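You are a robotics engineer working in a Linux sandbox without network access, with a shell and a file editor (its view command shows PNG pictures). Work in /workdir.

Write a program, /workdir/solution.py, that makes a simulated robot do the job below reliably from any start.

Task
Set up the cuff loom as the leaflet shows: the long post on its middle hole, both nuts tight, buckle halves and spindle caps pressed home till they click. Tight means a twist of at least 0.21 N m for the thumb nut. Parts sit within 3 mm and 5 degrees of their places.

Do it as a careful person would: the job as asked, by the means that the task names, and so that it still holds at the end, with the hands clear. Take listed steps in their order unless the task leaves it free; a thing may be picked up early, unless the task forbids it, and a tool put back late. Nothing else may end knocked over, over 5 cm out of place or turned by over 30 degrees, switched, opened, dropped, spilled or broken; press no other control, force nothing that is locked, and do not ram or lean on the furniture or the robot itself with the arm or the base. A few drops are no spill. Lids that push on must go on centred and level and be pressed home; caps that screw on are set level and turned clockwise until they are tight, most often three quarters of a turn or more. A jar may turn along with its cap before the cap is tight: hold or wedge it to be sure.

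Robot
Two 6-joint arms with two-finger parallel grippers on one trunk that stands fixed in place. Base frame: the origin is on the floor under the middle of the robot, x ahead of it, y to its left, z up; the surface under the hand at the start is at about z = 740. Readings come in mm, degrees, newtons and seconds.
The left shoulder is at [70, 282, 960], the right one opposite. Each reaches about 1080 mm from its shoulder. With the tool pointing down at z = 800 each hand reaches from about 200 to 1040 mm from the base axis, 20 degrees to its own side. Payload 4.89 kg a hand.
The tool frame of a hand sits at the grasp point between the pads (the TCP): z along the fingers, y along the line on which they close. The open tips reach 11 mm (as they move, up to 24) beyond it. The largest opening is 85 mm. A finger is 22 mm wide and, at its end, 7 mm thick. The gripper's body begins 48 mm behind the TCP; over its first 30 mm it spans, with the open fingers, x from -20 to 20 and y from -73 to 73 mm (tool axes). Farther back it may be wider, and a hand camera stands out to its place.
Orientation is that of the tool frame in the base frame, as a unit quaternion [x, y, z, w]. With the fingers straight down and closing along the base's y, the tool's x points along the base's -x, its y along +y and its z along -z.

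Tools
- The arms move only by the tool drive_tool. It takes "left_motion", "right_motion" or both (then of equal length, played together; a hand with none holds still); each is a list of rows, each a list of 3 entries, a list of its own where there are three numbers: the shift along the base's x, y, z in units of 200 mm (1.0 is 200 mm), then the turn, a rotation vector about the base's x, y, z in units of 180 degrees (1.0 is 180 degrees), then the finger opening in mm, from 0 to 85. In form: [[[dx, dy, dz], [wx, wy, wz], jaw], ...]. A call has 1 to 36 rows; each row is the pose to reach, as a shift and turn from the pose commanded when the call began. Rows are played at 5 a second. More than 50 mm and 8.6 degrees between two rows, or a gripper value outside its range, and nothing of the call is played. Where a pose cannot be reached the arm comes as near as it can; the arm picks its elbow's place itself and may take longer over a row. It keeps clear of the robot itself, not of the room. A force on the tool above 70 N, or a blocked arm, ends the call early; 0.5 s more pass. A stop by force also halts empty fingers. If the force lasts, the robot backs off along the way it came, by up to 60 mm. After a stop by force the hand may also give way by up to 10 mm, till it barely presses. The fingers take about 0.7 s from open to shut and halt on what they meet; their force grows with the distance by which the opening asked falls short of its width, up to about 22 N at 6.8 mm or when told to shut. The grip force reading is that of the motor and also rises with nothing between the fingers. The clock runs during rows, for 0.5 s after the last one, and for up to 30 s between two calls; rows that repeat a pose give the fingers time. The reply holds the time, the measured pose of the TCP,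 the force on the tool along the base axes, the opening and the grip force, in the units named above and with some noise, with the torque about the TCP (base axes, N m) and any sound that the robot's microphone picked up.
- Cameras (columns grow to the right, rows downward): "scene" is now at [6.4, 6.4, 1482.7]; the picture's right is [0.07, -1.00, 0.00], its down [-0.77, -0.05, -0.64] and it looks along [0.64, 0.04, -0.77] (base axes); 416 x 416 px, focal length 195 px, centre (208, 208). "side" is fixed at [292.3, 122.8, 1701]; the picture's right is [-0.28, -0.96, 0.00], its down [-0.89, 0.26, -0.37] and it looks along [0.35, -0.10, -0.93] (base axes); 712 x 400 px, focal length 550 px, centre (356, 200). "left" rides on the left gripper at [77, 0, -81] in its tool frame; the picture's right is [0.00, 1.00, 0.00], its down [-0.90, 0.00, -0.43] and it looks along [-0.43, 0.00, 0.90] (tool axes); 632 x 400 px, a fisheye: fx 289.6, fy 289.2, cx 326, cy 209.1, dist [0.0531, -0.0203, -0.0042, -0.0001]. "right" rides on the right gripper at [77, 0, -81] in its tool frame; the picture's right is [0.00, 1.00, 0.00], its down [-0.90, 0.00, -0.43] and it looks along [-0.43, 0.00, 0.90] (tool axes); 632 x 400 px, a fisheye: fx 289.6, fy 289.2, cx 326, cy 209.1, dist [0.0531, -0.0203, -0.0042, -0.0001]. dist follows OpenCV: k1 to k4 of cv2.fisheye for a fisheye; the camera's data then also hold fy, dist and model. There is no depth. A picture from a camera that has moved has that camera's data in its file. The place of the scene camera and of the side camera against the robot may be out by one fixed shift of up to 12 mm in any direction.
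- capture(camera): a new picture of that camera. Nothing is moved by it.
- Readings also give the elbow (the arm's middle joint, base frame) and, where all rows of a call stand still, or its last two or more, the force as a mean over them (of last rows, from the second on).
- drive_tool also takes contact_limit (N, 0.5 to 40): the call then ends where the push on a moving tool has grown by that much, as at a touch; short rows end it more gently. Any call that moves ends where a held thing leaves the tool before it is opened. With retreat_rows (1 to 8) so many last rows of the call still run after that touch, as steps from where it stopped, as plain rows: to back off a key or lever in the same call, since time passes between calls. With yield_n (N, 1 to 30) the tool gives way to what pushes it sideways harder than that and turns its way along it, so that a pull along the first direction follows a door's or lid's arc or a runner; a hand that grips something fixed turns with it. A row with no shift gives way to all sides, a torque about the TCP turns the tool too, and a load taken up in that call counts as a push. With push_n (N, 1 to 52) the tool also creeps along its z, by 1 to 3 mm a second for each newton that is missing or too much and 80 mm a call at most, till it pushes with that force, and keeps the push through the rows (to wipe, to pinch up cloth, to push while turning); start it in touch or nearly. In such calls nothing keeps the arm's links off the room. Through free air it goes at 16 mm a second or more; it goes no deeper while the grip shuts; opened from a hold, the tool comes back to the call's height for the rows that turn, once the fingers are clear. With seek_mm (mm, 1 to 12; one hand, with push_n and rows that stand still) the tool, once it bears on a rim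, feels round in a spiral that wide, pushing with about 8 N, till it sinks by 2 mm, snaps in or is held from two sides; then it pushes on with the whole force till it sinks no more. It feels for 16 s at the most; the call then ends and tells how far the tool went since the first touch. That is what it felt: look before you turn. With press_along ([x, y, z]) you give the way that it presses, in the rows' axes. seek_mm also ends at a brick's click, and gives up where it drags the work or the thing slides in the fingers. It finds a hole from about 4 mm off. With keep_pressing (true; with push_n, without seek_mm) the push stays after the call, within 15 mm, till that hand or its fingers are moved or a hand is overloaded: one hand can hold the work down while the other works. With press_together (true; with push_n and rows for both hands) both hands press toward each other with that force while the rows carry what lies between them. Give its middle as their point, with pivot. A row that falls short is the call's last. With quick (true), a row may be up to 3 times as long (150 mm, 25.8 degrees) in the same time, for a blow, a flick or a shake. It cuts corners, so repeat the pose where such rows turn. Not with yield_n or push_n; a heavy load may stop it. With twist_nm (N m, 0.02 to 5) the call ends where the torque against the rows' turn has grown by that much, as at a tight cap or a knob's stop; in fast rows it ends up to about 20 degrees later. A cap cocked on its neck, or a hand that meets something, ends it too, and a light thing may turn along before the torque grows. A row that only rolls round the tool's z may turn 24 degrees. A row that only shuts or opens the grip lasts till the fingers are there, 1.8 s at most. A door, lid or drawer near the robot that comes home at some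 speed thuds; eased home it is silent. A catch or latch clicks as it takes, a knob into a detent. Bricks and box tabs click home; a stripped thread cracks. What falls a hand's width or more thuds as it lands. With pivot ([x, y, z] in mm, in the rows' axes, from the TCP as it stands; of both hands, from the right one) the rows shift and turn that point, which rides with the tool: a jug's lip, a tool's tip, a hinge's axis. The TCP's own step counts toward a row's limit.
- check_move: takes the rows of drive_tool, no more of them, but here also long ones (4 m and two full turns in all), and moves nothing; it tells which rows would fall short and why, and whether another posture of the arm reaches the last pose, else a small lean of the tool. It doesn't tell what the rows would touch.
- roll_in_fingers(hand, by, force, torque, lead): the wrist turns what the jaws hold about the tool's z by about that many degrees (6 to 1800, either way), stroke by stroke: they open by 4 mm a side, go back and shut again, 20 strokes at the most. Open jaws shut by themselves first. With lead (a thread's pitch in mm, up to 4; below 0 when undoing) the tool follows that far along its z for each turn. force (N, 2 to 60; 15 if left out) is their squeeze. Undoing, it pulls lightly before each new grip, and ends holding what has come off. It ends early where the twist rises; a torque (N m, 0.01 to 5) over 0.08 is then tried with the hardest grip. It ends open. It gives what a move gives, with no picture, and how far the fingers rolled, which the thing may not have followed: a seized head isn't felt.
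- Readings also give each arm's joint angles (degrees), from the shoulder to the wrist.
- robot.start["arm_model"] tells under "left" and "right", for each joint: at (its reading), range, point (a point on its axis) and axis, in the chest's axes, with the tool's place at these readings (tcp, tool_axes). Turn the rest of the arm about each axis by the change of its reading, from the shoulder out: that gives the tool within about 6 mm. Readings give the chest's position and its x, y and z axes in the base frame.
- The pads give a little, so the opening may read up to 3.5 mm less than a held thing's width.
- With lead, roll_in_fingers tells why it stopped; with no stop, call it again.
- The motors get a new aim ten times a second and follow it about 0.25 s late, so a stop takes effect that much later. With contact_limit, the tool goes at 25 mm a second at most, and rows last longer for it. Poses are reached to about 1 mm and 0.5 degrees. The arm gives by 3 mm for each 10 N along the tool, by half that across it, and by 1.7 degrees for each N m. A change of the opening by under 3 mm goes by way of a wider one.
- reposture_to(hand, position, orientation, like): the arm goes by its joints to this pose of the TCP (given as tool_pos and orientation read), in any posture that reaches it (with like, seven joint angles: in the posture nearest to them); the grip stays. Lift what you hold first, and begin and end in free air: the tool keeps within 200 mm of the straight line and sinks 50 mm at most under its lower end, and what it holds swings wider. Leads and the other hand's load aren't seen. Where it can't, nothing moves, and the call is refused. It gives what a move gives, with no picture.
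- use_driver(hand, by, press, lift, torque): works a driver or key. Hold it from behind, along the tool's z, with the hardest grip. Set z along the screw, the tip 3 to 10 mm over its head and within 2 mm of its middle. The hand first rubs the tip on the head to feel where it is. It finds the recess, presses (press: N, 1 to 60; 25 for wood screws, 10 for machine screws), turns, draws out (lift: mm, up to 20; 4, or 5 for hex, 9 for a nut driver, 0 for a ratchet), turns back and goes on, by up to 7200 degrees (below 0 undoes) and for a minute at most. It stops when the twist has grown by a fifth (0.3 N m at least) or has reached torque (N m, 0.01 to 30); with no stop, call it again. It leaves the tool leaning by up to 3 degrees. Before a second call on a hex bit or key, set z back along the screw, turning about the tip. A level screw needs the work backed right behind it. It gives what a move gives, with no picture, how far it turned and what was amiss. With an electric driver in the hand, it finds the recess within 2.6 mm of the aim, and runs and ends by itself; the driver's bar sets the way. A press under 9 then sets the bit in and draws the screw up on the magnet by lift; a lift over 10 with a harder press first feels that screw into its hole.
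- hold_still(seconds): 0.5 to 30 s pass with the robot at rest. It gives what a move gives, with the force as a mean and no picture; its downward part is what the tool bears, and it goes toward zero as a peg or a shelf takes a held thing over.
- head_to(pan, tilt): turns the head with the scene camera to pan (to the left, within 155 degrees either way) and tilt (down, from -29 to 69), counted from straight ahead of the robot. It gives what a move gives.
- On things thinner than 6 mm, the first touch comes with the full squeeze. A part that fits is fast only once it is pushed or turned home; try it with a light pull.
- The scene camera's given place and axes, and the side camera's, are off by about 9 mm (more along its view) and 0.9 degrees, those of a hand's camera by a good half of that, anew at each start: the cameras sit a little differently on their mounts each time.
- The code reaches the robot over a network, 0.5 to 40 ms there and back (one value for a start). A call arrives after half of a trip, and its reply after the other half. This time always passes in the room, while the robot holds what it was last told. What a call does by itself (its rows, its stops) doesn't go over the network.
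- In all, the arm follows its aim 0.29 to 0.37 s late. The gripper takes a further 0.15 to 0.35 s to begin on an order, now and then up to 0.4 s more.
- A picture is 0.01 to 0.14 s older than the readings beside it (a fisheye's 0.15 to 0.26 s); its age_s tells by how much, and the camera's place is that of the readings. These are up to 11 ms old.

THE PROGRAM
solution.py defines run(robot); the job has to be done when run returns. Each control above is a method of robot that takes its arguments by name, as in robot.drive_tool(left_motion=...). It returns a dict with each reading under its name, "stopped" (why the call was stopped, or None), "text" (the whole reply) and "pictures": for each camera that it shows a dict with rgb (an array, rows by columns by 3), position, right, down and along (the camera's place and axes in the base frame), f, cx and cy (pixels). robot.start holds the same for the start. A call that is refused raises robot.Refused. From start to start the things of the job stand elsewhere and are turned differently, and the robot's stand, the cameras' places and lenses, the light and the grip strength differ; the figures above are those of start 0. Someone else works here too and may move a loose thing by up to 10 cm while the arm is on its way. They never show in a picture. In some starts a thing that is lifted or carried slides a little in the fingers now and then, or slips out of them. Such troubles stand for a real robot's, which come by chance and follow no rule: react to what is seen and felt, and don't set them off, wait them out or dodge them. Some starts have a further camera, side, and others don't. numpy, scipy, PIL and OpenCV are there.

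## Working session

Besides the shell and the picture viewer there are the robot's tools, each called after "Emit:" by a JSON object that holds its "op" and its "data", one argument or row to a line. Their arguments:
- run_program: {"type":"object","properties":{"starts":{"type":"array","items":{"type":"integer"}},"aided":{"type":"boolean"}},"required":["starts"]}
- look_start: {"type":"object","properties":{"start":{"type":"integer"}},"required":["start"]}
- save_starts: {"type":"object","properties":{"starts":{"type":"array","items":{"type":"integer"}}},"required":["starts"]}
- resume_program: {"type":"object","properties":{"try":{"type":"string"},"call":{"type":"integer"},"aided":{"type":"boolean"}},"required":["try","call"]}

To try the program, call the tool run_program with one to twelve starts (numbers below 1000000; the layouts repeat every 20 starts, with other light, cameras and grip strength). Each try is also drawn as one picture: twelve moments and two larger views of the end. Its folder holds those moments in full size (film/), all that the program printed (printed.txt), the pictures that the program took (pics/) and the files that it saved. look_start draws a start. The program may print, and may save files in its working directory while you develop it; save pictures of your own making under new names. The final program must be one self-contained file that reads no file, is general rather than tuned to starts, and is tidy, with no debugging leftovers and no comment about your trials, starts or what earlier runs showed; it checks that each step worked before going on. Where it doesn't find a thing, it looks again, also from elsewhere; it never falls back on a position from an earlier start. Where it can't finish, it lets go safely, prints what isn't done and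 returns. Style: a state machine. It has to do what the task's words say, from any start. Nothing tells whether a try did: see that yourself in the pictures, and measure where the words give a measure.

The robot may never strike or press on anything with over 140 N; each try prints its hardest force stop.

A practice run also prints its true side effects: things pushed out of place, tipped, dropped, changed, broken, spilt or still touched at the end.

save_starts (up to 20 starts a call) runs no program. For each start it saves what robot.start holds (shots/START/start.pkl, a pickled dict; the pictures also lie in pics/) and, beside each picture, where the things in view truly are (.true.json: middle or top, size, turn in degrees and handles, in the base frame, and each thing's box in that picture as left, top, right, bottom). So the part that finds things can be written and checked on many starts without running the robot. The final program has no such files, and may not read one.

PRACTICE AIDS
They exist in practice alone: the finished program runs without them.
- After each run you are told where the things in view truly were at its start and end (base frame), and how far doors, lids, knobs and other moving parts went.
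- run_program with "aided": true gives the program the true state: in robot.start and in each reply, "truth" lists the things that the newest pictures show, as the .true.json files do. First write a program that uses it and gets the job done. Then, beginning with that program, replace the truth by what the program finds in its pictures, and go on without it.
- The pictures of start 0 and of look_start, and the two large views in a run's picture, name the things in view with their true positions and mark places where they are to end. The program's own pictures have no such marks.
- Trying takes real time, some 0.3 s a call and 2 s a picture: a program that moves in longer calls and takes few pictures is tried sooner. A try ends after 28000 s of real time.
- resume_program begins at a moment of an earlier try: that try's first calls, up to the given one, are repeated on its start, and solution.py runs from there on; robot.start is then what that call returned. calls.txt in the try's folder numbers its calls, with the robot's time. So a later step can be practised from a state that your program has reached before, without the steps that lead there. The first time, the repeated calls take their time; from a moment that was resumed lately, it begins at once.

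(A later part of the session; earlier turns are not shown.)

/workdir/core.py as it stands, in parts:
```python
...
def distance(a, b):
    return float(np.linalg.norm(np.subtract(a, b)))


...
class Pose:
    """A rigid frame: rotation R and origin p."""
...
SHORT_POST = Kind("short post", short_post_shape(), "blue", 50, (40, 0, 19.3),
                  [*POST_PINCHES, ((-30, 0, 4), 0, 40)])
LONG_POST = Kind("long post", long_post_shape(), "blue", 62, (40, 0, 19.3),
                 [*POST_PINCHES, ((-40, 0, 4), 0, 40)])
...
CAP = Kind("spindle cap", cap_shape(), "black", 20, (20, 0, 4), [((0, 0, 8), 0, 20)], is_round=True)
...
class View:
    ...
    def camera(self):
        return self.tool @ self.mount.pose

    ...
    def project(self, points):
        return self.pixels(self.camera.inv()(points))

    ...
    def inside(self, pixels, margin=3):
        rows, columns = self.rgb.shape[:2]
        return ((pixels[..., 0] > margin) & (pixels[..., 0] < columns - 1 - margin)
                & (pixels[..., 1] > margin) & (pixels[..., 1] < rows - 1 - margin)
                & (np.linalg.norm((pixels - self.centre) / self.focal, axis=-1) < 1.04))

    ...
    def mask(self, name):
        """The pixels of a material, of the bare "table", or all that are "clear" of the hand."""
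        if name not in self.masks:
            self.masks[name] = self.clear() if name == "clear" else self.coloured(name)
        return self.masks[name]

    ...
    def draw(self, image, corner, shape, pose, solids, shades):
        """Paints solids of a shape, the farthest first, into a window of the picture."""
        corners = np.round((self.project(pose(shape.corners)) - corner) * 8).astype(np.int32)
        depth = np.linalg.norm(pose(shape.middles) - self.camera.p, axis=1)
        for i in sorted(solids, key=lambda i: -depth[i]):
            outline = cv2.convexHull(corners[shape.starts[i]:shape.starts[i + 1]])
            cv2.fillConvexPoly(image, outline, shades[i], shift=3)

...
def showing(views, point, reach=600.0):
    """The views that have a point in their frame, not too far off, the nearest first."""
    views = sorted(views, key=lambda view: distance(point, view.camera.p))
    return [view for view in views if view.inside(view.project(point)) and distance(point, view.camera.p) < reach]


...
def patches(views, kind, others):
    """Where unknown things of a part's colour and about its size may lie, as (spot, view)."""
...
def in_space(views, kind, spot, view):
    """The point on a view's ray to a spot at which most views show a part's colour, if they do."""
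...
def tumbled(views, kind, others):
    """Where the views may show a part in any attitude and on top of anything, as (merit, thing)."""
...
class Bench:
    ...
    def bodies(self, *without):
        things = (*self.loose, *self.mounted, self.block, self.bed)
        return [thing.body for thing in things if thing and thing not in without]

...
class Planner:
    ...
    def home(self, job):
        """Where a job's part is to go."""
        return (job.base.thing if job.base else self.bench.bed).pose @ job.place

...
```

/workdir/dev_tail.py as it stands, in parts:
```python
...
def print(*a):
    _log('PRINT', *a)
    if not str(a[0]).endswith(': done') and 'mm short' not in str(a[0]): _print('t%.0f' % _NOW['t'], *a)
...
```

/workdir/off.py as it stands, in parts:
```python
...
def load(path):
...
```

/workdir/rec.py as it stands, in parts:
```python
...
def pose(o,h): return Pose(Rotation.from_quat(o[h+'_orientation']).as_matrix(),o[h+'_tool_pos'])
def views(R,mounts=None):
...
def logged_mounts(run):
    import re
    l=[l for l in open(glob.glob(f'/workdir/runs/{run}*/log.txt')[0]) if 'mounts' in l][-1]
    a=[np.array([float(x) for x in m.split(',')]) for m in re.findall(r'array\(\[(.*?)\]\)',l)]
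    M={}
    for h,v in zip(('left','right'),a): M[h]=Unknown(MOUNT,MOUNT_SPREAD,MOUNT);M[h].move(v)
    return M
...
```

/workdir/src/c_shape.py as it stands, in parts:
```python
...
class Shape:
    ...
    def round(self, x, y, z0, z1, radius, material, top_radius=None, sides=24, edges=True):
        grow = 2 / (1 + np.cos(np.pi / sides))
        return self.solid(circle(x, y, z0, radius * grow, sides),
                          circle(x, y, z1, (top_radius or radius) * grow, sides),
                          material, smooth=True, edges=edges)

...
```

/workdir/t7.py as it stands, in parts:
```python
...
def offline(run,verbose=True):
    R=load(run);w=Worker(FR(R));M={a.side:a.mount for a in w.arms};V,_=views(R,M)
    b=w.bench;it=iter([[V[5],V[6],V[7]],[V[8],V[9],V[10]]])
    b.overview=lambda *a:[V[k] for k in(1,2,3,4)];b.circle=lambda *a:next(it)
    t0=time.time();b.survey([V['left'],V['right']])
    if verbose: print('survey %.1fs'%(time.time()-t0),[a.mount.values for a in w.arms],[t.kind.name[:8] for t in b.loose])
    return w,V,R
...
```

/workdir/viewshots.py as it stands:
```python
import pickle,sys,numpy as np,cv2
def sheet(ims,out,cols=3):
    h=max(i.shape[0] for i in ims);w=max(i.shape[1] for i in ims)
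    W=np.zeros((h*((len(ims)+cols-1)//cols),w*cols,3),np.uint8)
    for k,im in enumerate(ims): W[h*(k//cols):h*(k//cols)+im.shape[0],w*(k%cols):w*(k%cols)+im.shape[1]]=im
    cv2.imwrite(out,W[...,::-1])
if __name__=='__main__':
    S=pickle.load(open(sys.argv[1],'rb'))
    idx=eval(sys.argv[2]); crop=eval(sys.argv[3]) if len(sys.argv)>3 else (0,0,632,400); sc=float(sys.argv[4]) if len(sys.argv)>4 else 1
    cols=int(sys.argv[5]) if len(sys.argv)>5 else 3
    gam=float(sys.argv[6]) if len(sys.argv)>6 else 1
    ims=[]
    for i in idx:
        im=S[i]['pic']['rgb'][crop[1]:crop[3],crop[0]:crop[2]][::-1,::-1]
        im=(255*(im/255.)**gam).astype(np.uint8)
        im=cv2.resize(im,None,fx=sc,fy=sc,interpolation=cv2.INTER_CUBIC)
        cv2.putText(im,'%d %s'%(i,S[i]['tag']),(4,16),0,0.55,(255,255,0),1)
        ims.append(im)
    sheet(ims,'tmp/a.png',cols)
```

```bash
cd /workdir && cat src/g_jobs.py src/h_work.py src/i_work.py; cat rec.py t7.py lg.sh
```

```text
# ----------------------------------------------------------------------------- the leaflet

class Job:
    """One part to mount, at `place` on the part of the job `base`, or on the bed.

    It goes there along `way` (its own axes) and may first touch `entry` before. A part that clicks
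    is pushed with `force` at the most.
    """

    def __init__(self, name, kind, place, entry, base=None, way=(0, 0, -1), force=0.0):
        self.name, self.kind, self.place, self.base = name, kind, place, base
        self.entry, self.way, self.force = entry, np.array(way, float), force
        self.thing, self.clicked = None, False


def leaflet():
    """The jobs in the leaflet's order."""
    posts = [Job("short post", SHORT_POST, Pose.flat(STUDS["short"] + 44, 0, BED_TOP), 24),
             Job("long post", LONG_POST, Pose.flat(STUDS["long"] - 64.3, 0, BED_TOP, 180), 24)]
    nuts = [Job(f"nut of the {name} post", NUT, Pose.flat(x, 0, STUD_TOP - 9), 9) for name, x in STUDS.items()]
    buckles = [Job(kind.name, kind, Pose.flat(x, 0, BUCKLE_BASE, 180), 25, post, (1, 0, 0), 18)
               for kind, x, post in ((TONGUE, 22.7, posts[0]), (SOCKET, 10.3, posts[1]))]
    spindles = [Job(f"spindle of the {name} bobbin", SPINDLE, Pose.flat(x, y, 4), 14)
                for name, (x, y) in TAB_HOLES.items()]
    bobbins = [Job(kind.name, kind, Pose.flat(0, 0, 18), 57, spindle)
               for kind, spindle in zip((ORANGE, GREEN), spindles)]
    caps = [Job(f"cap of the {name} bobbin", CAP, Pose.flat(0, 0, 65), 10, spindle, force=12)
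            for name, spindle in zip(TAB_HOLES, spindles)]
    return posts + nuts + buckles + spindles + bobbins + caps


# Where a part is tried, across its way, when it doesn't go on at first.
PROBES = [np.zeros(2)] * 2 + [radius * np.array([np.cos(angle), np.sin(angle)])
                              for radius, count in ((1.2, 6), (2.4, 8)) for angle in np.arange(count) * 2.4]
TOUCH, SWING, PITCH, SNUG, TIGHT = 4.0, 45.0, 1.25, 0.12, 0.32
DETOUR, MOST_FAULTS = 20.0, 14
# ----------------------------------------------------------------------------- planning

class Planner:
    """Chooses how to take a part, how to bring it to its place, and where to set it down."""

    def __init__(self, bench):
        self.bench, self.failed = bench, []

    def home(self, job):
        """Where a job's part is to go."""
        return (job.base.thing if job.base else self.bench.bed).pose @ job.place

    def cost(self, arm, tool, hold, relief, swing=0.0):
        """How bad a tool pose is: for the arm, for things nearby, and for tall things far out."""
        strain = arm.strain(tool, swing)
        if np.isinf(strain):
            return strain
        hand = tool(hand_points(hold.width, hold.opening))
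        outward = (1 + tool.R[0, 0] + 10 * max(0.0, -tool.R[0, 2])) * np.interp(tool.p[0], (550, 750), (0.2, 2))
        failed = sum(distance(tool.p, other.p) < 10 and distance(tool.R, other.R) < 0.6 for other in self.failed)
        return strain + relief.cost(hand) + min(self.bench.clutter.cost(hand), 16) / 2 + outward + 15 * failed

    def placing(self, job, arm, hold, in_hand, part):
        """The best tool pose that brings a part held so to its place, as (cost, pose)."""
        relief = Relief(self.bench.bodies(part, job.base and job.base.thing))
        turns, swing = (job.kind.turns[::18], SWING) if job.kind is NUT else (job.kind.turns, 0.0)
        tools = [self.home(job) @ spin @ in_hand.inv() for spin in turns]
        return cheapest((self.cost(arm, tool, hold, relief, swing), tool) for tool in tools)

    def taking(self, job, part, arms):
        """The best way to take a part, as (cost, arm, tool pose, hold)."""
        kind, relief, plans = part.kind, Relief(self.bench.bodies(part)), []
        for arm, hold in product(arms, kind.holds):
            onward = min(self.placing(job, arm, hold, hold.grasp.inv(), part)[0], DETOUR) + hold.penalty
            for spin in kind.turns:
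                tool = part.pose @ spin @ hold.grasp
                plans.append((self.cost(arm, tool, hold, relief) + onward, arm, tool, hold))
        if cheapest(plans)[0] > DETOUR + 10:
            own = Relief([part.body])
            for spin, hold in kind.odd_holds(part.pose):
                tool = part.pose @ spin @ hold.grasp
                onward = DETOUR + hold.penalty + own.cost(tool(hand_points(hold.width, hold.opening, False)))
                plans += [(self.cost(arm, tool, hold, relief) + onward, arm, tool, hold) for arm in arms]
        return cheapest(plans)

    def setting_down(self, job, arm, hold, in_hand, part):
        """The tool pose that stands a held part most upright on a free spot that both arms reach."""
        relief, corners = Relief(self.bench.bodies(part)), part.kind.shape.corners
        hand, table, leans = hand_points(hold.width, hold.opening), Relief([]), []
        for lean in range(-45, 61, 3):
            tool = pointing_down((0, 0, 0), 0) @ Pose(turn([0, lean, 0]))
            tool = tool.at_height(TABLE - (tool @ in_hand)(corners)[:, 2].min())
            leans.append((part.kind.plainest(tool @ in_hand).tilt + abs(lean) / 10 + 5 * table.cost(tool(hand)), tool))
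        tool = cheapest(leans)[1]
        tool = tool.shifted(-(tool @ in_hand)(part.kind.shape.middle) * (1, 1, 0))
        taken = np.maximum(relief.heights[..., 0], self.bench.clutter.heights[..., 0]) > TABLE
        room = cv2.distanceTransform((~taken).astype(np.uint8), cv2.DIST_L2, 3) * Relief.CELL - part.kind.shape.radius
        spots = np.array(list(product(range(340, 720, 20), range(-300, 301, 20), (0,))), float)
        x, y = relief.cells(spots).T
        costs = 400 / np.clip(room[y, x], 0.1, 70) + (spots[:, 1] / 120) ** 2
        options = []
        for i, yaw in product(np.argsort(costs)[:25], range(0, 360, 20)):
            pose = Pose.flat(*spots[i], yaw) @ tool
            astray = 0.0 if part.kind.is_round else abs(wrap((pose @ in_hand).yaw - self.home(job).yaw)) / 90
            options.append((costs[i] + astray + self.cost(arm, pose, hold, relief), pose))
        return cheapest(options)[1]
# ----------------------------------------------------------------------------- the state machine

class Worker:
    """Each state is a method that returns the next one. A Fault leads to `recover`."""

    def __init__(self, robot):
        self.robot, self.arms = robot, [Arm(robot, "left"), Arm(robot, "right")]
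        self.bench, self.jobs = Bench(self.arms), leaflet()
        self.planner, self.arm = Planner(self.bench), self.arms[0]
        self.first_views = [arm.view(robot.start) for arm in self.arms]
        self.job = self.part = self.hold = self.in_hand = None
        self.leads, self.searched, self.sweeps = [], [], []
        self.probe = self.faults = 0

    def run(self):
        state = self.survey
        while state and self.faults < MOST_FAULTS + 4:
            try:
                state = state()
            except (Fault, self.robot.Refused) as fault:
                print(f"{self.job.name if self.job else 'survey'}: {fault}")
                self.faults += 1
                state = self.recover
        for job in self.jobs:
            if not job.thing:
                print(f"not done: {job.name}")

    # Helpers.

    def hover(self, tool, part):
        """The pose above a tool pose from which a part is seen well."""
        height = max(CLEAR + 25, part.corners[:, 2].max() + 85)
        return self.arm.within_reach(pointing_down((*tool.p[:2], height), facing(tool)))

    def carrying(self, tool):
        """The pose above a tool pose at which the hand and its part clear everything."""
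        points = np.vstack([self.in_hand(self.job.kind.shape.corners), hand_points(self.hold.width, self.hold.opening)])
        return tool.shifted((CLEAR - tool(points)[:, 2].min()) * UP)

    def measure(self, view, thing, others=()):
        """Measures a mounted part within the play that it has. Gives the merit."""
        if thing.kind is SPINDLE:
            spread, frame = (0.2, 0.2, 0, 1.5, 1.5, 0), Pose(p=thing.pose([0, 0, 7]))
        else:
            spread, frame = (1, 1, 0, 0, 0, 1), None
        merit, thing.pose = settle([view], thing.kind, thing.pose, [*self.bench.bodies(thing), *others],
                                   spread, frame=frame)
        return merit

    def measure_held(self, view):
        """Measures the part between the pads. If it has slid, it has done so in their plane."""
        tool, kind, others = self.arm.pose, self.job.kind, self.bench.bodies()
        pads = tool @ Pose(p=(0, 0, tip_reach(self.hold.width) - 10))
        fits = [settle([view], kind, tool @ self.in_hand, others, (2, 0.3, 0.5, 0, 0, 0.3), frame=pads)]
        for drop, lean in product((0, 4, 9), (0, -7, 7, -16, 16)) if fits[0][0] < 0.88 else ():
            start = (tool @ self.in_hand).turned(lean * tool.R[:, 1], pads.p).shifted(-drop * UP)
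            merit, pose = settle([view], kind, start, others, (4, 0.3, 4, 0, 6, 0.3), (6, 3, 2, 2), pads)
            fits.append((merit - 0.04, pose))
        merit, self.part.pose = best_first(fits)[0]
        self.in_hand = tool.inv() @ self.part.pose
        return merit

    def lose(self, spot=None):
        """Begins a search for the job's part, at the spot where it was last."""
        if self.part in self.bench.loose:
            self.bench.loose.remove(self.part)
        self.part, self.leads = None, [] if spot is None else [spot]
        self.searched, self.sweeps = [], [600, 450, 720]
        return self.search

    # The states.

    def survey(self):
        views, self.first_views = self.first_views, []
        self.bench.survey(views)
        return self.choose

    def choose(self):
        """Takes up the next job, with the handiest of the parts for it."""
        self.job = next((job for job in self.jobs if not job.thing), None)
        if not self.job:
            return self.finish
        parts = [thing for thing in self.bench.loose if thing.kind is self.job.kind]
        if self.part not in parts:
            if not parts:
                return self.lose()
            self.part = cheapest((self.planner.taking(self.job, part, self.arms)[0], part) for part in parts)[1]
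        return self.locate

    def search(self):
        """Looks for a missing part round each lead, and over the whole table for new leads."""
        bench, kind = self.bench, self.job.kind
        if self.leads:
            self.searched.append(self.leads.pop(0))
            spot, views = self.searched[-1], bench.look_round(self.searched[-1])
        elif self.sweeps:
            spot, views = None, bench.overview(self.sweeps.pop(0))
        else:
            print(f"{self.job.name}: the {kind.name} is nowhere to be seen")
            return self.finish
        bench.check_bed(views) or bench.find_bed(views)
        for merit, thing in bench.candidates(views, kind):
            if spot is not None and distance(thing.middle[:2], spot[:2]) < 70 and merit > 0.7:
                self.part = thing
                bench.loose.append(thing)
                return self.choose
            if merit > 0.45 and all(distance(thing.middle[:2], other[:2]) > 50 for other in self.searched + self.leads):
                self.leads.append(thing.middle)
        return self.search

    def locate(self):
        """Looks at the part from close above."""
        part, kind = self.part, self.part.kind
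        cost, self.arm, tool, self.hold = self.planner.taking(self.job, part, self.arms)
        if np.isinf(cost):
            raise Fault("neither hand reaches the part")
        self.bench.use(self.arm)
        self.arm.travel(self.hover(tool, part), jaw=min(self.hold.opening + 16, 85))
        view, others = self.arm.view(), self.bench.bodies(part)
        pose = part.pose if kind is SPINDLE else centred([view], kind, part.pose, others)
        merit, pose = settle([view], kind, pose, others)
        if merit < (0.4 if kind is SPINDLE else 0.68):
            raise Fault("the part isn't where it was")
        part.pose = kind.plainest(pose)
        return self.pick

    def pick(self):
        """Grips the part and lifts it."""
        arm, part, failed = self.arm, self.part, self.planner.failed
        cost, _, tool, hold = self.planner.taking(self.job, part, [arm])
        if np.isinf(cost):
            return self.locate
        failed.append(tool)
        arm.move(tool.at_height(arm.aim.p[2]), jaw=hold.opening)
        if arm.move(tool, step=4, contact_limit=TOUCH) and arm.pose.p[2] > tool.p[2] + 2:
            raise Fault("the fingers met something on their way to the part")
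        arm.grip(0)
        if not hold.width - 5 < arm.width < hold.width + 4.5:
            raise Fault(f"the fingers closed to {arm.width:.0f} mm, not on the part")
        error = arm.pose.inv() @ tool
        self.in_hand = Pose(turn(turn_vector(error.R) * (0, 1, 0)), error.p * (1, 0, 1)) @ hold.grasp.inv()
        self.hold, self.probe, arm.held_width = hold, 0, arm.width
        self.bench.loose.remove(part)
        failed.pop()
        arm.rise(self.carrying(arm.aim).p[2])
        return self.carry if hold.direct else self.set_down

    def carry(self):
        """Brings the part to where the camera sees both it and its place."""
        kind = self.job.kind
        cost, tool = self.planner.placing(self.job, self.arm, self.hold, self.in_hand, self.part)
        if cost >= BLOCKED:
            return self.set_down
        back = 60 if kind.material == "blue" else 45 if kind.is_round else 0
        self.arm.travel(self.arm.within_reach(self.carrying(tool.shifted(-back * tool.R[:, 0]))))
        return self.aim

    def aim(self):
        """Measures the part in the hand, the bed, and what the part goes on."""
        job, bench, view = self.job, self.bench, self.arm.view()
        if self.measure_held(view) < (0.35 if job.kind is SPINDLE else 0.6):
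            raise Fault("the part isn't held as it should be")
        if not bench.check_bed([view], [self.part.body]):
            raise Fault("the bed isn't where it was")
        if job.base:
            self.measure(view, job.base.thing, [self.part.body])
        return self.insert

    def insert(self):
        """Brings the part home by feel."""
        arm, job, home = self.arm, self.job, self.planner.home(self.job)
        tool = cheapest((distance(pose.R, arm.aim.R), pose)
                        for pose in (home @ spin @ self.in_hand.inv() for spin in job.kind.turns))[1]
        way = home.R @ job.way
        aimed = tool.shifted(PROBES[self.probe] @ [home.R[:, 1], np.cross(way, home.R[:, 1])])
        ready = aimed.shifted(-(job.entry + 7) * way)
        arm.move(ready.at_height(max(arm.aim.p[2], ready.p[2])))
        if arm.aim.p[2] < ready.p[2] + 1 or not arm.move(ready, step=5, contact_limit=TOUCH):
            arm.move((aimed.shifted((3 - job.entry) * way), 1.5), (aimed.shifted(-3 * way), 3), (aimed.shifted(5 * way), 1.5),
                     contact_limit=job.force or TOUCH)
            if job.kind in (NUT, SPINDLE) and (tool.p - arm.pose.p) @ way > job.entry / 2:
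                arm.drive([(arm.aim, 0)], push_n=8, seek_mm=4, press_along=way.tolist())
        short, job.clicked = (tool.p - arm.pose.p) @ way, "snap" in arm.text
        if job.clicked if job.force else abs(short) < job.entry / 2:
            return self.fasten if job.kind is NUT else self.release
        print(f"{job.name}: stopped {short:.1f} mm short of its place")
        arm.move(arm.aim.shifted(-max(job.entry + 7 - short, 4) * way), step=4, rest=2)
        self.probe += 1
        if self.probe == len(PROBES):
            raise Fault("it doesn't go on")
        return self.aim

    def fasten(self):
        """Runs the nut down stroke by stroke, then twists it tight."""
        arm, home, wide, narrow = self.arm, self.planner.home(self.job), 38, 26
        yaw = facing(arm.aim) + wrap(home.yaw - facing(arm.aim), 180)
        z, lowest = (height + NUT.holds[0].grasp.p[2] for height in (home.p[2], TABLE + BED_TOP + FOOT))
        arm.grip(wide)
        for _ in range(16):
            first, last = (pointing_down((*home.p[:2], z), yaw + side * SWING) for side in (1, -1))
            arm.move(pointing_down(first.p, facing(arm.aim)), jaw=wide, rest=0)
            arm.move(first, twist=23, rest=0)
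            stroke = [(first, narrow), *arm.line(first, last, narrow, twist=23), (last, narrow), (last, wide)]
            back = [*arm.line(last, first, wide, twist=23), (first, wide)]
            z = max(z - 3 * 2 * SWING / 360 * PITCH, lowest)
            if arm.drive(stroke + back + stroke + back + stroke, twist_nm=SNUG):
                arm.grip(wide)
                arm.move(first.at_height(z), twist=8)
                arm.read(self.robot.roll_in_fingers(hand=arm.side, by=80, lead=PITCH, torque=TIGHT))
                arm.jaw = arm.width
                if "torque asked" in (arm.stopped or ""):
                    arm.grip(self.hold.opening)
                    arm.move(pointing_down(arm.aim.p, yaw))
                    return self.release
        raise Fault("the nut doesn't get tight")

    def release(self):
        """Lets go of the part in its place, and rises to look at it."""
        arm, job, part = self.arm, self.job, self.part
        part.pose, self.in_hand = self.planner.home(job), None
        if job.kind is NUT:
            part.pose = part.pose.at_height(TABLE + BED_TOP + FOOT)
        arm.grip(self.hold.opening)
        above = self.hover(arm.aim, part)
        arm.move((arm.aim.shifted(30 * UP), 10), arm.aim.at_height(above.p[2]), above, rest=2)
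        return self.check

    def check(self):
        """Looks whether the part has stayed in its place."""
        part, before = self.part, self.part.middle
        merit = self.measure(self.arm.view(), part)
        if merit < (0.4 if part.kind is SPINDLE else 0.55) or distance(part.middle, before) > 3:
            raise Fault("the part isn't in its place")
        print(f"{self.job.name}: done")
        self.job.thing, self.faults, self.planner.failed = part, 0, []
        self.bench.mounted.append(part)
        return self.choose

    def set_down(self):
        """Stands the part on a free spot, to take it anew."""
        arm, part = self.arm, self.part
        tool = self.planner.setting_down(self.job, arm, self.hold, self.in_hand, part)
        self.planner.failed.append(tool)
        arm.travel(self.carrying(tool))
        self.measure_held(arm.view())
        arm.move(tool.shifted(-12 * UP), step=4, contact_limit=3)
        self.planner.failed.pop()
        part.pose, self.in_hand, arm.held_width = arm.pose @ self.in_hand, None, None
        arm.drive([(arm.aim, jaw) for jaw in np.linspace(arm.width, self.hold.opening + 6, 5)])
        arm.rise(CLEAR + 50)
        self.faults += 1
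        return self.lose(part.middle) if self.faults < MOST_FAULTS else self.finish

    def recover(self):
        """Gets the hand free after a fault, and goes on from what is known."""
        arm = self.arm
        arm.read(self.robot.hold_still(seconds=0.5))
        if not self.job:
            return self.survey if self.faults < 5 and not self.jobs[0].thing else None
        if arm.held_width and arm.width > arm.held_width - 5:
            arm.rise(self.carrying(arm.aim).p[2])
            return self.set_down
        spot = arm.pose.p if self.in_hand or not self.part else self.part.middle
        self.in_hand = None
        arm.grip(min(arm.width + 12, 85))
        arm.rise(CLEAR + 50)
        return self.lose(spot) if self.faults < MOST_FAULTS else self.finish

    def finish(self):
        """Takes both hands away."""
        self.job = None
        for arm in self.arms:
            arm.park()


def run(robot):
    Worker(robot).run()
from core import *
import pickle,glob
np.set_printoptions(suppress=True,precision=2,linewidth=220)
def load(run): return pickle.load(open(glob.glob(f'/workdir/runs/{run}*/rec.pkl')[0],'rb'))
def pose(o,h): return Pose(Rotation.from_quat(o[h+'_orientation']).as_matrix(),o[h+'_tool_pos'])
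def views(R,mounts=None):
    mounts=mounts or {h:Unknown(MOUNT,MOUNT_SPREAD,MOUNT) for h in('left','right')}
    V={};last=R[0][2]
    for h in('left','right'): V[h]=View(last['pictures'][h],pose(last,h),last[h+'_width'],mounts[h])
    k=0
    for n,(name,kw,o) in enumerate(R):
        if name=='capture':
            h=kw['camera'];k+=1;V[k]=View(o['pictures'][h],pose(last,h),last[h+'_width'],mounts[h]);V[k].side=h
            t=o.get('truth');V[k].truth=t['things'] if isinstance(t,dict) else t
        elif 'left_tool_pos' in o: last=o
    return V,mounts
def logged_mounts(run):
    import re
    l=[l for l in open(glob.glob(f'/workdir/runs/{run}*/log.txt')[0]) if 'mounts' in l][-1]
    a=[np.array([float(x) for x in m.split(',')]) for m in re.findall(r'array\(\[(.*?)\]\)',l)]
    M={}
    for h,v in zip(('left','right'),a): M[h]=Unknown(MOUNT,MOUNT_SPREAD,MOUNT);M[h].move(v)
    return M
from viewshots import sheet
def draw(v,bodies=(),crop=None,sc=1,reach=2,text=''):
    im=cv2.resize(v.rgb,None,fx=sc,fy=sc,interpolation=cv2.INTER_CUBIC) if sc!=1 else v.rgb.copy()
    for s,p in bodies:
        e=Edges(v,s,p,reach,[b for b in bodies if b[1] is not p])
        for q,w in zip(v.project(p(e.points)),e.weight): cv2.circle(im,tuple(int(round(x)) for x in (q+0.5)*sc-0.5),1 if sc>1 else 0,(0,255,0) if w>0 else (255,0,255),-1)
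    if crop is not None:
        c=v.project(np.array(crop[0],float));r=crop[1];x0=int(np.clip(c[0]-r,0,632-2*r));y0=int(np.clip(c[1]-r,0,400-2*r))
        im=im[int(y0*sc):int((y0+2*r)*sc),int(x0*sc):int((x0+2*r)*sc)]
    im=np.ascontiguousarray(im[::-1,::-1]);cv2.putText(im,str(text),(4,16),0,0.55,(255,255,0),1)
    return im
from rec import *
import sys,time,core
class FR:
    Refused=KeyError
    def __init__(s,R): s.start=R[0][2]
def offline(run,verbose=True):
    R=load(run);w=Worker(FR(R));M={a.side:a.mount for a in w.arms};V,_=views(R,M)
    b=w.bench;it=iter([[V[5],V[6],V[7]],[V[8],V[9],V[10]]])
    b.overview=lambda *a:[V[k] for k in(1,2,3,4)];b.circle=lambda *a:next(it)
    t0=time.time();b.survey([V['left'],V['right']])
    if verbose: print('survey %.1fs'%(time.time()-t0),[a.mount.values for a in w.arms],[t.kind.name[:8] for t in b.loose])
    return w,V,R
if __name__=='__main__':
    ims=[]
    for run in sys.argv[1:]:
        try: w,V,R=offline(run)
        except Fault as e: print(run,e);continue
        b=w.bench
        h=Relief(b.bodies()).heights[...,0]-TABLE;c=b.clutter.heights[...,0]-TABLE
        im=np.dstack([c*4,np.clip(h*3+60*(h>0),0,255),h*0]).astype(np.uint8);ims.append(np.ascontiguousarray(im.transpose(1,0,2)[::-1,::-1]))
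        for job in w.jobs:
            t0=time.time();parts=[t for t in b.loose if t.kind is job.kind]
            c,arm,tool,hold,part=min([(*w.planner.taking(job,p,w.arms),p) for p in parts],key=lambda x:x[0])
            pc,pt=w.planner.placing(job,arm,hold,hold.grasp.inv(),part)
            print('  ',job.name,'%.1f'%c,arm.side,tool.p,'%.0f'%tool.yaw,'place %.1f %.0f'%(pc,pt.yaw),'%.1fs'%(time.time()-t0))
            b.loose.remove(part);part.pose=w.planner.home(job);job.thing=part;b.mounted.append(part)
    cv2.imwrite('tmp/a.png',np.hstack(ims)[...,::-1])
#!/bin/bash
# usage: lg.sh run from-pattern n  : compact log
awk -v p="$2" '$0~p{f=1} f' /workdir/runs/$1*/log.txt | sed -e 's/the force on the tool changed by as much as was asked.*/TOUCH/' -e 's/the torque grew.*/TWIST/' -e "s/'contact_limit'/cl/" -e 's/  */ /g' | awk '/^ land/{printf " %s",$0;next}{printf "\n%s",$0}' | cut -c1-${4:-230} | head -${3:-60}
```

```bash
cd /workdir && ls runs | tail -12 && grep -n -E "STATE|capture|candidates|PRINT|bed share" runs/018_start44/log.txt | cut -c1-260 | tail -48
```

```text
016_start23
016_start26
016_start29
016_start37
017_start40
017_start41
017_start42
017_start43
018_start44
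018_start45
018_start46
018_start47
106:STATE choose short post t128
108:STATE locate long post t128
112:   #39 capture pic 14
114:STATE pick long post t136
124:STATE carry long post t147
126:PRINT long post: the part slipped out of the fingers
127:STATE recover long post t152
133:STATE search long post t155
136:   #49 capture pic 15
139:   #51 capture pic 16
142:   #53 capture pic 17
143:     bed share 0.80 [519.92 104.   740.  ] yaw -89.5 tilt 0.0 moved [ 0.63 -0.18  0.  ]
145:     candidates long post 0.67 [524.  52. 771.] t0; truth-est [-3.51  2.53 17.45] tilt 90
146:STATE search long post t168
149:   #55 capture pic 18
152:   #57 capture pic 19
157:   #60 capture pic 20
160:   #62 capture pic 21
161:     bed share 0.75 [519.27 103.23 740.  ] yaw -89.5 tilt 0.0 moved [-0.65 -0.76  0.  ]
163:     candidates long post 0.55 [518.  53. 771.] t0; truth-est [ 1.7   1.88 17.45] tilt 90
164:STATE search long post t197
169:   #65 capture pic 22
172:   #67 capture pic 23
177:   #70 capture pic 24
180:   #72 capture pic 25
181:     bed share 0.76 [519.97 103.64 740.  ] yaw -89.4 tilt 0.0 moved [0.7 0.4 0. ]
183:     candidates long post 0.65 [523.  53. 771.] t0; truth-est [-3.19  2.2  17.45] tilt 90
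184:STATE search long post t223
189:   #75 capture pic 26
192:   #77 capture pic 27
197:   #80 capture pic 28
200:   #82 capture pic 29
201:     bed share 0.75 [520.07 103.77 740.  ] yaw -89.5 tilt 0.0 moved [0.1  0.14 0.  ]
203:     candidates long post 0.72 [508.  48. 771.] t0; truth-est [11.57  7.41 17.45] tilt 90
204:STATE search long post t253
205:PRINT long post: the long post is nowhere to be seen
206:STATE finish long post t253
209:PRINT not done: long post
210:PRINT not done: nut of the short post
211:PRINT not done: nut of the long post
212:PRINT not done: buckle tongue
213:PRINT not done: buckle socket
214:PRINT not done: spindle of the orange bobbin
215:PRINT not done: spindle of the green bobbin
216:PRINT not done: orange bobbin
217:PRINT not done: green bobbin
218:PRINT not done: cap of the orange bobbin
219:PRINT not done: cap of the green bobbin
```

```bash
cd /workdir && grep -n -E "STATE|capture|candidates|PRINT|settle" runs/018_start46/log.txt | cut -c1-230 | tail -75 | head -50
```

```text
845:   #314 capture pic 63
848:   #316 capture pic 64
851:     candidates spindle cap 0.62 [720.  68. 749.] t143; spindle cap 0.16 [986. 212. 749.] t0; spindle cap 0.16 [982. 246. 749.] t0; spindle cap 0.14 [901. 183. 817.] t140; truth-est [ 0.18  0.37 -0.18] tilt 0
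852:STATE search cap of the green bobbin t958
855:   #318 capture pic 65
858:   #320 capture pic 66
863:   #323 capture pic 67
866:   #325 capture pic 68
869:     candidates spindle cap 0.86 [720.  68. 749.] t0; spindle cap 0.57 [ 930. -446.  749.] t0; spindle cap 0.43 [ 677. -596.  749.] t0; spindle cap 0.42 [967. 165. 749.] t0; truth-est [-0.13  0.37  0.1 ] tilt 0
870:STATE search cap of the green bobbin t1012
873:   #327 capture pic 69
876:   #329 capture pic 70
879:   #331 capture pic 71
882:     candidates spindle cap 0.47 [1005. -648.  749.] t0; spindle cap 0.29 [ 719. -568.  749.] t0; spindle cap 0.29 [ 633. -608.  749.] t0; spindle cap 0.28 [1023. -598.  748.] t138; truth-est [-285.33  715.8     0.1 ] tilt 0
883:STATE search cap of the green bobbin t1027
886:   #333 capture pic 72
889:   #335 capture pic 73
892:   #337 capture pic 74
895:     candidates spindle cap 0.32 [ 719. -576.  749.] t0; spindle cap 0.24 [ 699. -496.  745.] t81; spindle cap 0.23 [ 904. -404.  749.] t0; spindle cap 0.20 [ 886. -446.  749.] t0; truth-est [-71.59 620.97  69.1 ] tilt 0
896:STATE search cap of the green bobbin t1056
901:   #340 capture pic 75
904:   #342 capture pic 76
909:   #345 capture pic 77
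912:   #347 capture pic 78
915:     candidates spindle cap 0.81 [720.  68. 749.] t0; spindle cap 0.56 [ 992. -444.  749.] t0; spindle cap 0.53 [ 979. -305.  749.] t0; spindle cap 0.51 [1011.  165.  749.] t0; truth-est [ 0.11 -0.2   0.1 ] tilt 0
916:STATE search cap of the green bobbin t1091
921:   #350 capture pic 79
924:   #352 capture pic 80
927:   #354 capture pic 81
930:     candidates spindle cap 0.44 [ 897. -522.  749.] t0; spindle cap 0.37 [ 700. -497.  749.] t0; spindle cap 0.32 [1024. -599.  749.] t0; spindle cap 0.31 [1078. -378.  749.] t0; truth-est [-176.5  590.5    0.1] tilt 0
931:STATE search cap of the green bobbin t1107
934:   #356 capture pic 82
937:   #358 capture pic 83
940:   #360 capture pic 84
943:     candidates spindle cap 0.52 [ 677. -400.  751.] t77; spindle cap 0.36 [ 912. -576.  749.] t0; spindle cap 0.36 [ 881. -107.  749.] t0; spindle cap 0.31 [ 791. -522.  749.] t0; truth-est [-29.85 444.54  67.21] tilt 0
944:STATE search cap of the green bobbin t1134
949:   #363 capture pic 85
952:   #365 capture pic 86
955:   #367 capture pic 87
958:     candidates spindle cap 0.81 [719.  68. 749.] t0; spindle cap 0.14 [959. 186. 749.] t0; spindle cap 0.02 [940. 162. 749.] t0; truth-est [ 0.59 -0.04  0.1 ] tilt 0
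959:STATE search cap of the green bobbin t1182
964:   #370 capture pic 88
967:   #372 capture pic 89
970:   #374 capture pic 90
973:     candidates spindle cap 0.59 [ 972. -470.  749.] t0; spindle cap 0.48 [ 874. -107.  749.] t129; spindle cap 0.45 [910.  63. 749.] t0; spindle cap 0.37 [ 679. -399.  749.] t0; truth-est [-251.58  537.72    0.1 ] tilt 0
974:STATE search cap of the green bobbin t1201
977:   #376 capture pic 91
980:   #378 capture pic 92
983:   #380 capture pic 93
986:     candidates spindle cap 0.89 [720.  68. 749.] t0; truth-est [0.42 0.1  0.1 ] tilt 0
```

```bash
cd /workdir && cat > t12.py <<'EOF'
from t7 import *
R=load('018_start44');V,M=views(R,logged_mounts('018_start44'))
ims=[draw(V[k],crop=([520,55,788],100),sc=2,text=k) for k in (15,16,17)]
print([t for t in V[17].truth if 'long' in t['name']])
R=load('018_start46');V,M=views(R,logged_mounts('018_start46'))
ims+=[draw(V[k],crop=([720,68,749],100),sc=2,text=k) for k in (62,63,64)]
cv2.imwrite('tmp/a.png',np.vstack([np.hstack(ims[:3]),np.hstack(ims[3:])])[...,::-1])
EOF
python3 t12.py; grep -n -E "STATE|capture|PRINT|settle" runs/018_start46/log.txt | cut -c1-200 | sed -n '/cap of the green/,$p' | head -24
```

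```text
[{'name': 'long post', 'centre': [520.0, 55.0, 788.0], 'size': [61.0, 40.0, 131.0], 'yaw': -86.0, 'tilt': 90, 'foot_top_z': [758.0, 819.0]}]
748:STATE locate cap of the green bobbin t795
752:   #274 capture pic 49
753:     settle locate spindle cap merit 0.53 [721.31  67.2  740.  ] yaw -1.9 tilt 0.0 moved [-3.73  4.65  0.  ] truth-est [-1.31  0.8   0.1 ] tilt 0
754:PRINT cap of the green bobbin: the part isn't where it was
755:STATE recover cap of the green bobbin t799
761:STATE search cap of the green bobbin t803
764:   #279 capture pic 50
767:   #281 capture pic 51
770:   #283 capture pic 52
774:STATE choose cap of the green bobbin t813
775:STATE locate cap of the green bobbin t813
779:   #285 capture pic 53
780:     settle locate spindle cap merit 0.43 [729.02  62.3  740.  ] yaw 0.5 tilt 0.0 moved [4.02 0.09 0.  ] truth-est [-9.02  5.7   0.1 ] tilt 0
781:PRINT cap of the green bobbin: the part isn't where it was
782:STATE recover cap of the green bobbin t848
787:STATE search cap of the green bobbin t851
790:   #290 capture pic 54
793:   #292 capture pic 55
796:   #294 capture pic 56
800:STATE choose cap of the green bobbin t861
801:STATE locate cap of the green bobbin t861
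805:   #296 capture pic 57
806:     settle locate spindle cap merit 0.51 [722.72  66.66 740.  ] yaw 1.4 tilt 0.0 moved [-2.18  3.94  0.  ] truth-est [-2.72  1.34  0.1 ] tilt 0
807:PRINT cap of the green bobbin: the part isn't where it was
```

View /workdir/tmp/a.png

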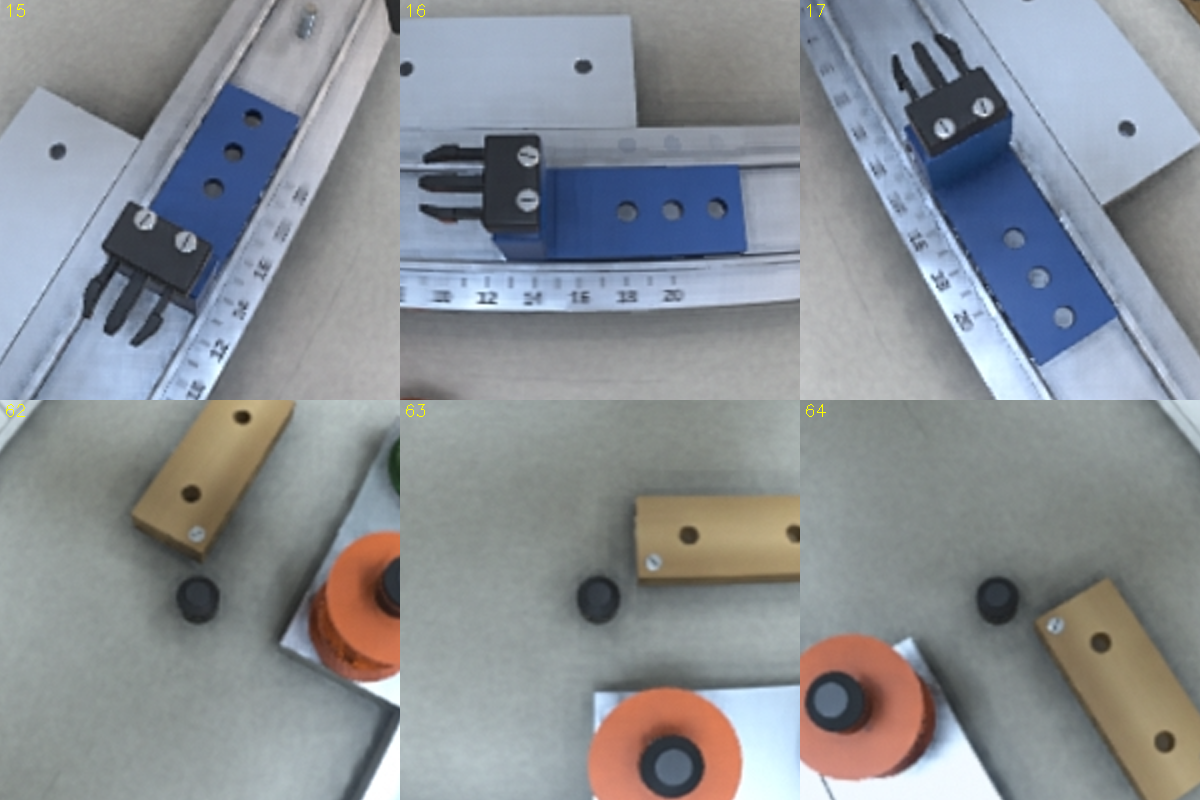

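```bash
cd /workdir && cat > t12.py <<'EOF'
from t7 import *
R=load('018_start46');V,M=views(R,logged_mounts('018_start46'))
ims=[]
for k in (49,53,62,63):
    v=V[k];a=draw(v,crop=([720,68,749],75),sc=2,text=k)
    rgb=v.rgb;v.rgb=np.dstack([v.mask('black')*255,v.mask('clear')*80,v.mask('table')*120]).astype(np.uint8)
    ims.append(np.vstack([a,draw(v,crop=([720,68,749],75),sc=2)]));v.rgb=rgb
cv2.imwrite('tmp/a.png',np.hstack(ims)[...,::-1])
w,V,R=offline('018_start44');b=w.bench
post=[t for t in b.loose if t.kind is LONG_POST][0];b.loose.remove(post)
sp=[t for t in b.loose if t.kind is SHORT_POST][0];b.loose.remove(sp);sp.pose=w.planner.home(w.jobs[0]);b.mounted.append(sp)
vs=[V[k] for k in (15,16,17)];others=b.bodies()
for spot,view in patches(vs,LONG_POST,others):
    seeing=showing(vs,spot)[:3];print(spot,len(seeing),in_space(seeing,LONG_POST,spot,view))
t0=time.time()
for m,t in tumbled(vs,LONG_POST,others): print('%.2f'%m,t.middle,t.pose.yaw,t.pose.tilt)
print(time.time()-t0)
EOF
python3 t12.py
```

```text
survey 30.0s [array([ 0.68,  2.3 , -4.65,  0.4 ,  0.19,  0.05]), array([-5.82, -1.27, -0.18,  0.09, -0.27, -0.1 ])] ['long pos', 'short po', 'orange b', 'green bo', 'buckle t', 'buckle s', 'thumb nu', 'thumb nu', 'spindle ', 'spindle ', 'spindle', 'spindle']
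[522.21  42.38 750.  ] 3 [522.92  43.09 745.  ]
[521.47  37.86 750.  ] 3 [522.61  37.36 745.  ]
[520.84  26.8  750.  ] 3 [521.49  24.99 745.  ]
[516.59 268.07 750.  ] 2 [517.63 271.97 745.  ]
2.9874935150146484
```

View /workdir/tmp/a.png

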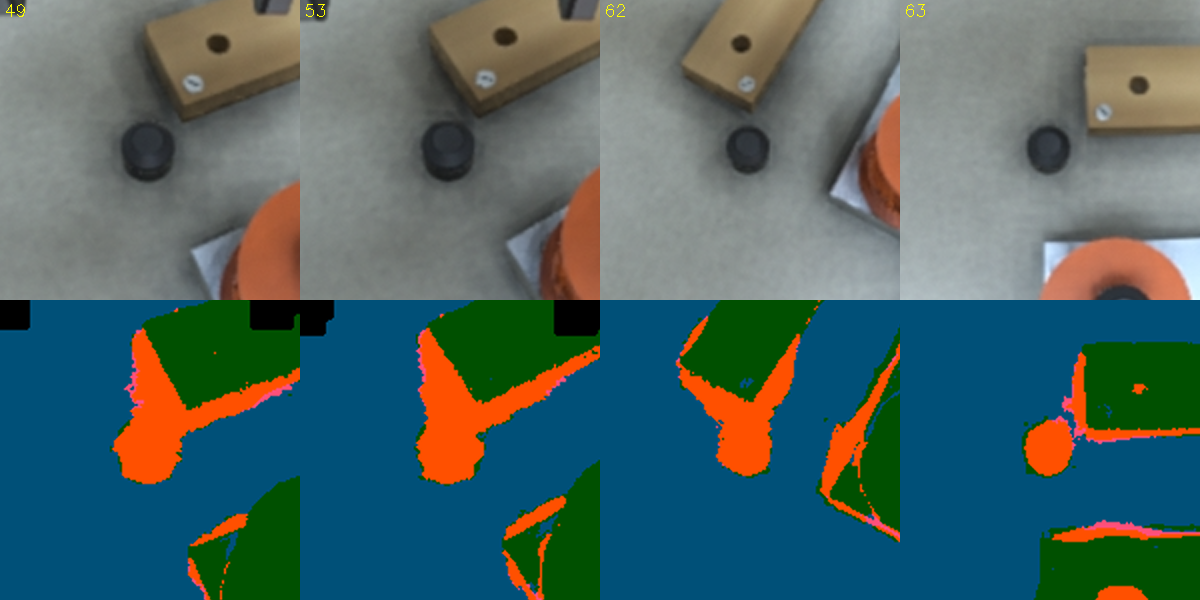

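```bash
cd /workdir
cat > t13.py <<'EOF'
from rec import *
import sys
for run in ['017_start40','017_start41','017_start42','017_start43','018_start44','018_start45','018_start46','018_start47']:
    R=load(run);V,M=views(R,logged_mounts(run))
    P=[];S=[];per=[]
    for k in list(V)[2:]:
        v=V[k]
        for t in v.truth or []:
            if t['name']!='spindle cap' or t['centre'][2]>752 or t['tilt']>5: continue
            c=np.array(t['centre'],float);d=distance(c,v.camera.p)
            if d>400 or not v.inside(v.project(c),25): continue
            pose=Pose(p=c-[0,0,8.9]);im=np.zeros(v.rgb.shape[:2],np.uint8);v.draw(im,np.zeros(2),CAP.shape,pose,[0,1],[1,1])
            if not v.mask('clear')[im>0].all(): continue
            inner=cv2.erode(im,np.ones((5,5)))>0;ring=(cv2.dilate(im,np.ones((15,15)))>0)&~(cv2.dilate(im,np.ones((5,5)))>0)
            if inner.sum()<20: continue
            a=v.colour[inner];b=v.colour[ring]
            per.append([*np.percentile(a.max(1),[5,50,90]),np.median(a[:,2]-a[:,0]),*np.percentile(b.max(1),[5,50]),np.median((b[:,2]-b[:,0])[b.max(1)<np.percentile(b.max(1),30)]),d])
    per=np.array(per);print(run,len(per));print(np.percentile(per,[0,10,50,90,100],axis=0).round(0).T.tolist())
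EOF
python3 t13.py
```

```text
017_start40 26
[[24.0, 25.0, 34.0, 46.0, 47.0], [39.0, 43.0, 55.0, 74.0, 77.0], [63.0, 67.0, 88.0, 119.0, 120.0], [4.0, 4.0, 10.0, 15.0, 16.0], [73.0, 93.0, 132.0, 151.0, 153.0], [109.0, 123.0, 160.0, 165.0, 170.0], [-1.0, -1.0, 2.0, 3.0, 4.0], [218.0, 247.0, 367.0, 378.0, 379.0]]
017_start41 17
[[25.0, 26.0, 34.0, 36.0, 40.0], [42.0, 48.0, 51.0, 57.0, 57.0], [55.0, 57.0, 63.0, 72.0, 83.0], [3.0, 4.0, 6.0, 8.0, 8.0], [80.0, 85.0, 89.0, 139.0, 145.0], [121.0, 122.0, 148.0, 157.0, 170.0], [-14.0, -1.0, -1.0, -0.0, 0.0], [320.0, 355.0, 391.0, 399.0, 400.0]]
017_start42 9
[[23.0, 24.0, 28.0, 33.0, 41.0], [46.0, 47.0, 51.0, 54.0, 55.0], [62.0, 63.0, 70.0, 73.0, 77.0], [4.0, 4.0, 5.0, 8.0, 10.0], [112.0, 117.0, 123.0, 140.0, 140.0], [119.0, 130.0, 139.0, 153.0, 157.0], [-1.0, -1.0, 2.0, 4.0, 5.0], [257.0, 270.0, 304.0, 356.0, 376.0]]
017_start43 16
[[19.0, 26.0, 29.0, 35.0, 40.0], [35.0, 40.0, 47.0, 52.0, 58.0], [44.0, 48.0, 62.0, 85.0, 105.0], [2.0, 3.0, 5.0, 8.0, 11.0], [62.0, 69.0, 115.0, 146.0, 156.0], [97.0, 101.0, 149.0, 162.0, 174.0], [-6.0, -5.0, -1.0, 3.0, 10.0], [219.0, 236.0, 295.0, 375.0, 400.0]]
018_start44 19
[[19.0, 24.0, 32.0, 44.0, 44.0], [38.0, 46.0, 56.0, 63.0, 82.0], [54.0, 55.0, 70.0, 81.0, 119.0], [2.0, 3.0, 7.0, 11.0, 16.0], [55.0, 89.0, 127.0, 145.0, 155.0], [117.0, 121.0, 153.0, 161.0, 167.0], [-7.0, -6.0, 0.0, 2.0, 4.0], [199.0, 245.0, 346.0, 381.0, 391.0]]
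018_start45 16
[[22.0, 25.0, 30.0, 36.0, 45.0], [40.0, 42.0, 52.0, 55.0, 56.0], [44.0, 55.0, 69.0, 77.0, 79.0], [3.0, 5.0, 6.0, 7.0, 8.0], [79.0, 103.0, 148.0, 158.0, 169.0], [93.0, 122.0, 163.0, 173.0, 186.0], [-2.0, -2.0, -0.0, 4.0, 6.0], [210.0, 212.0, 333.0, 383.0, 399.0]]
018_start46 72
[[22.0, 27.0, 34.0, 44.0, 45.0], [43.0, 46.0, 53.0, 62.0, 88.0], [51.0, 55.0, 68.0, 82.0, 140.0], [-68.0, 5.0, 7.0, 9.0, 17.0], [49.0, 60.0, 108.0, 150.0, 167.0], [89.0, 95.0, 149.0, 171.0, 179.0], [-29.0, -4.0, 0.0, 4.0, 5.0], [216.0, 229.0, 278.0, 336.0, 399.0]]
018_start47 25
[[19.0, 25.0, 30.0, 38.0, 46.0], [37.0, 38.0, 53.0, 61.0, 63.0], [47.0, 69.0, 73.0, 79.0, 79.0], [1.0, 1.0, 5.0, 8.0, 9.0], [73.0, 75.0, 140.0, 145.0, 146.0], [107.0, 147.0, 151.0, 157.0, 160.0], [-4.0, -2.0, 1.0, 2.0, 3.0], [222.0, 256.0, 349.0, 396.0, 399.0]]
```

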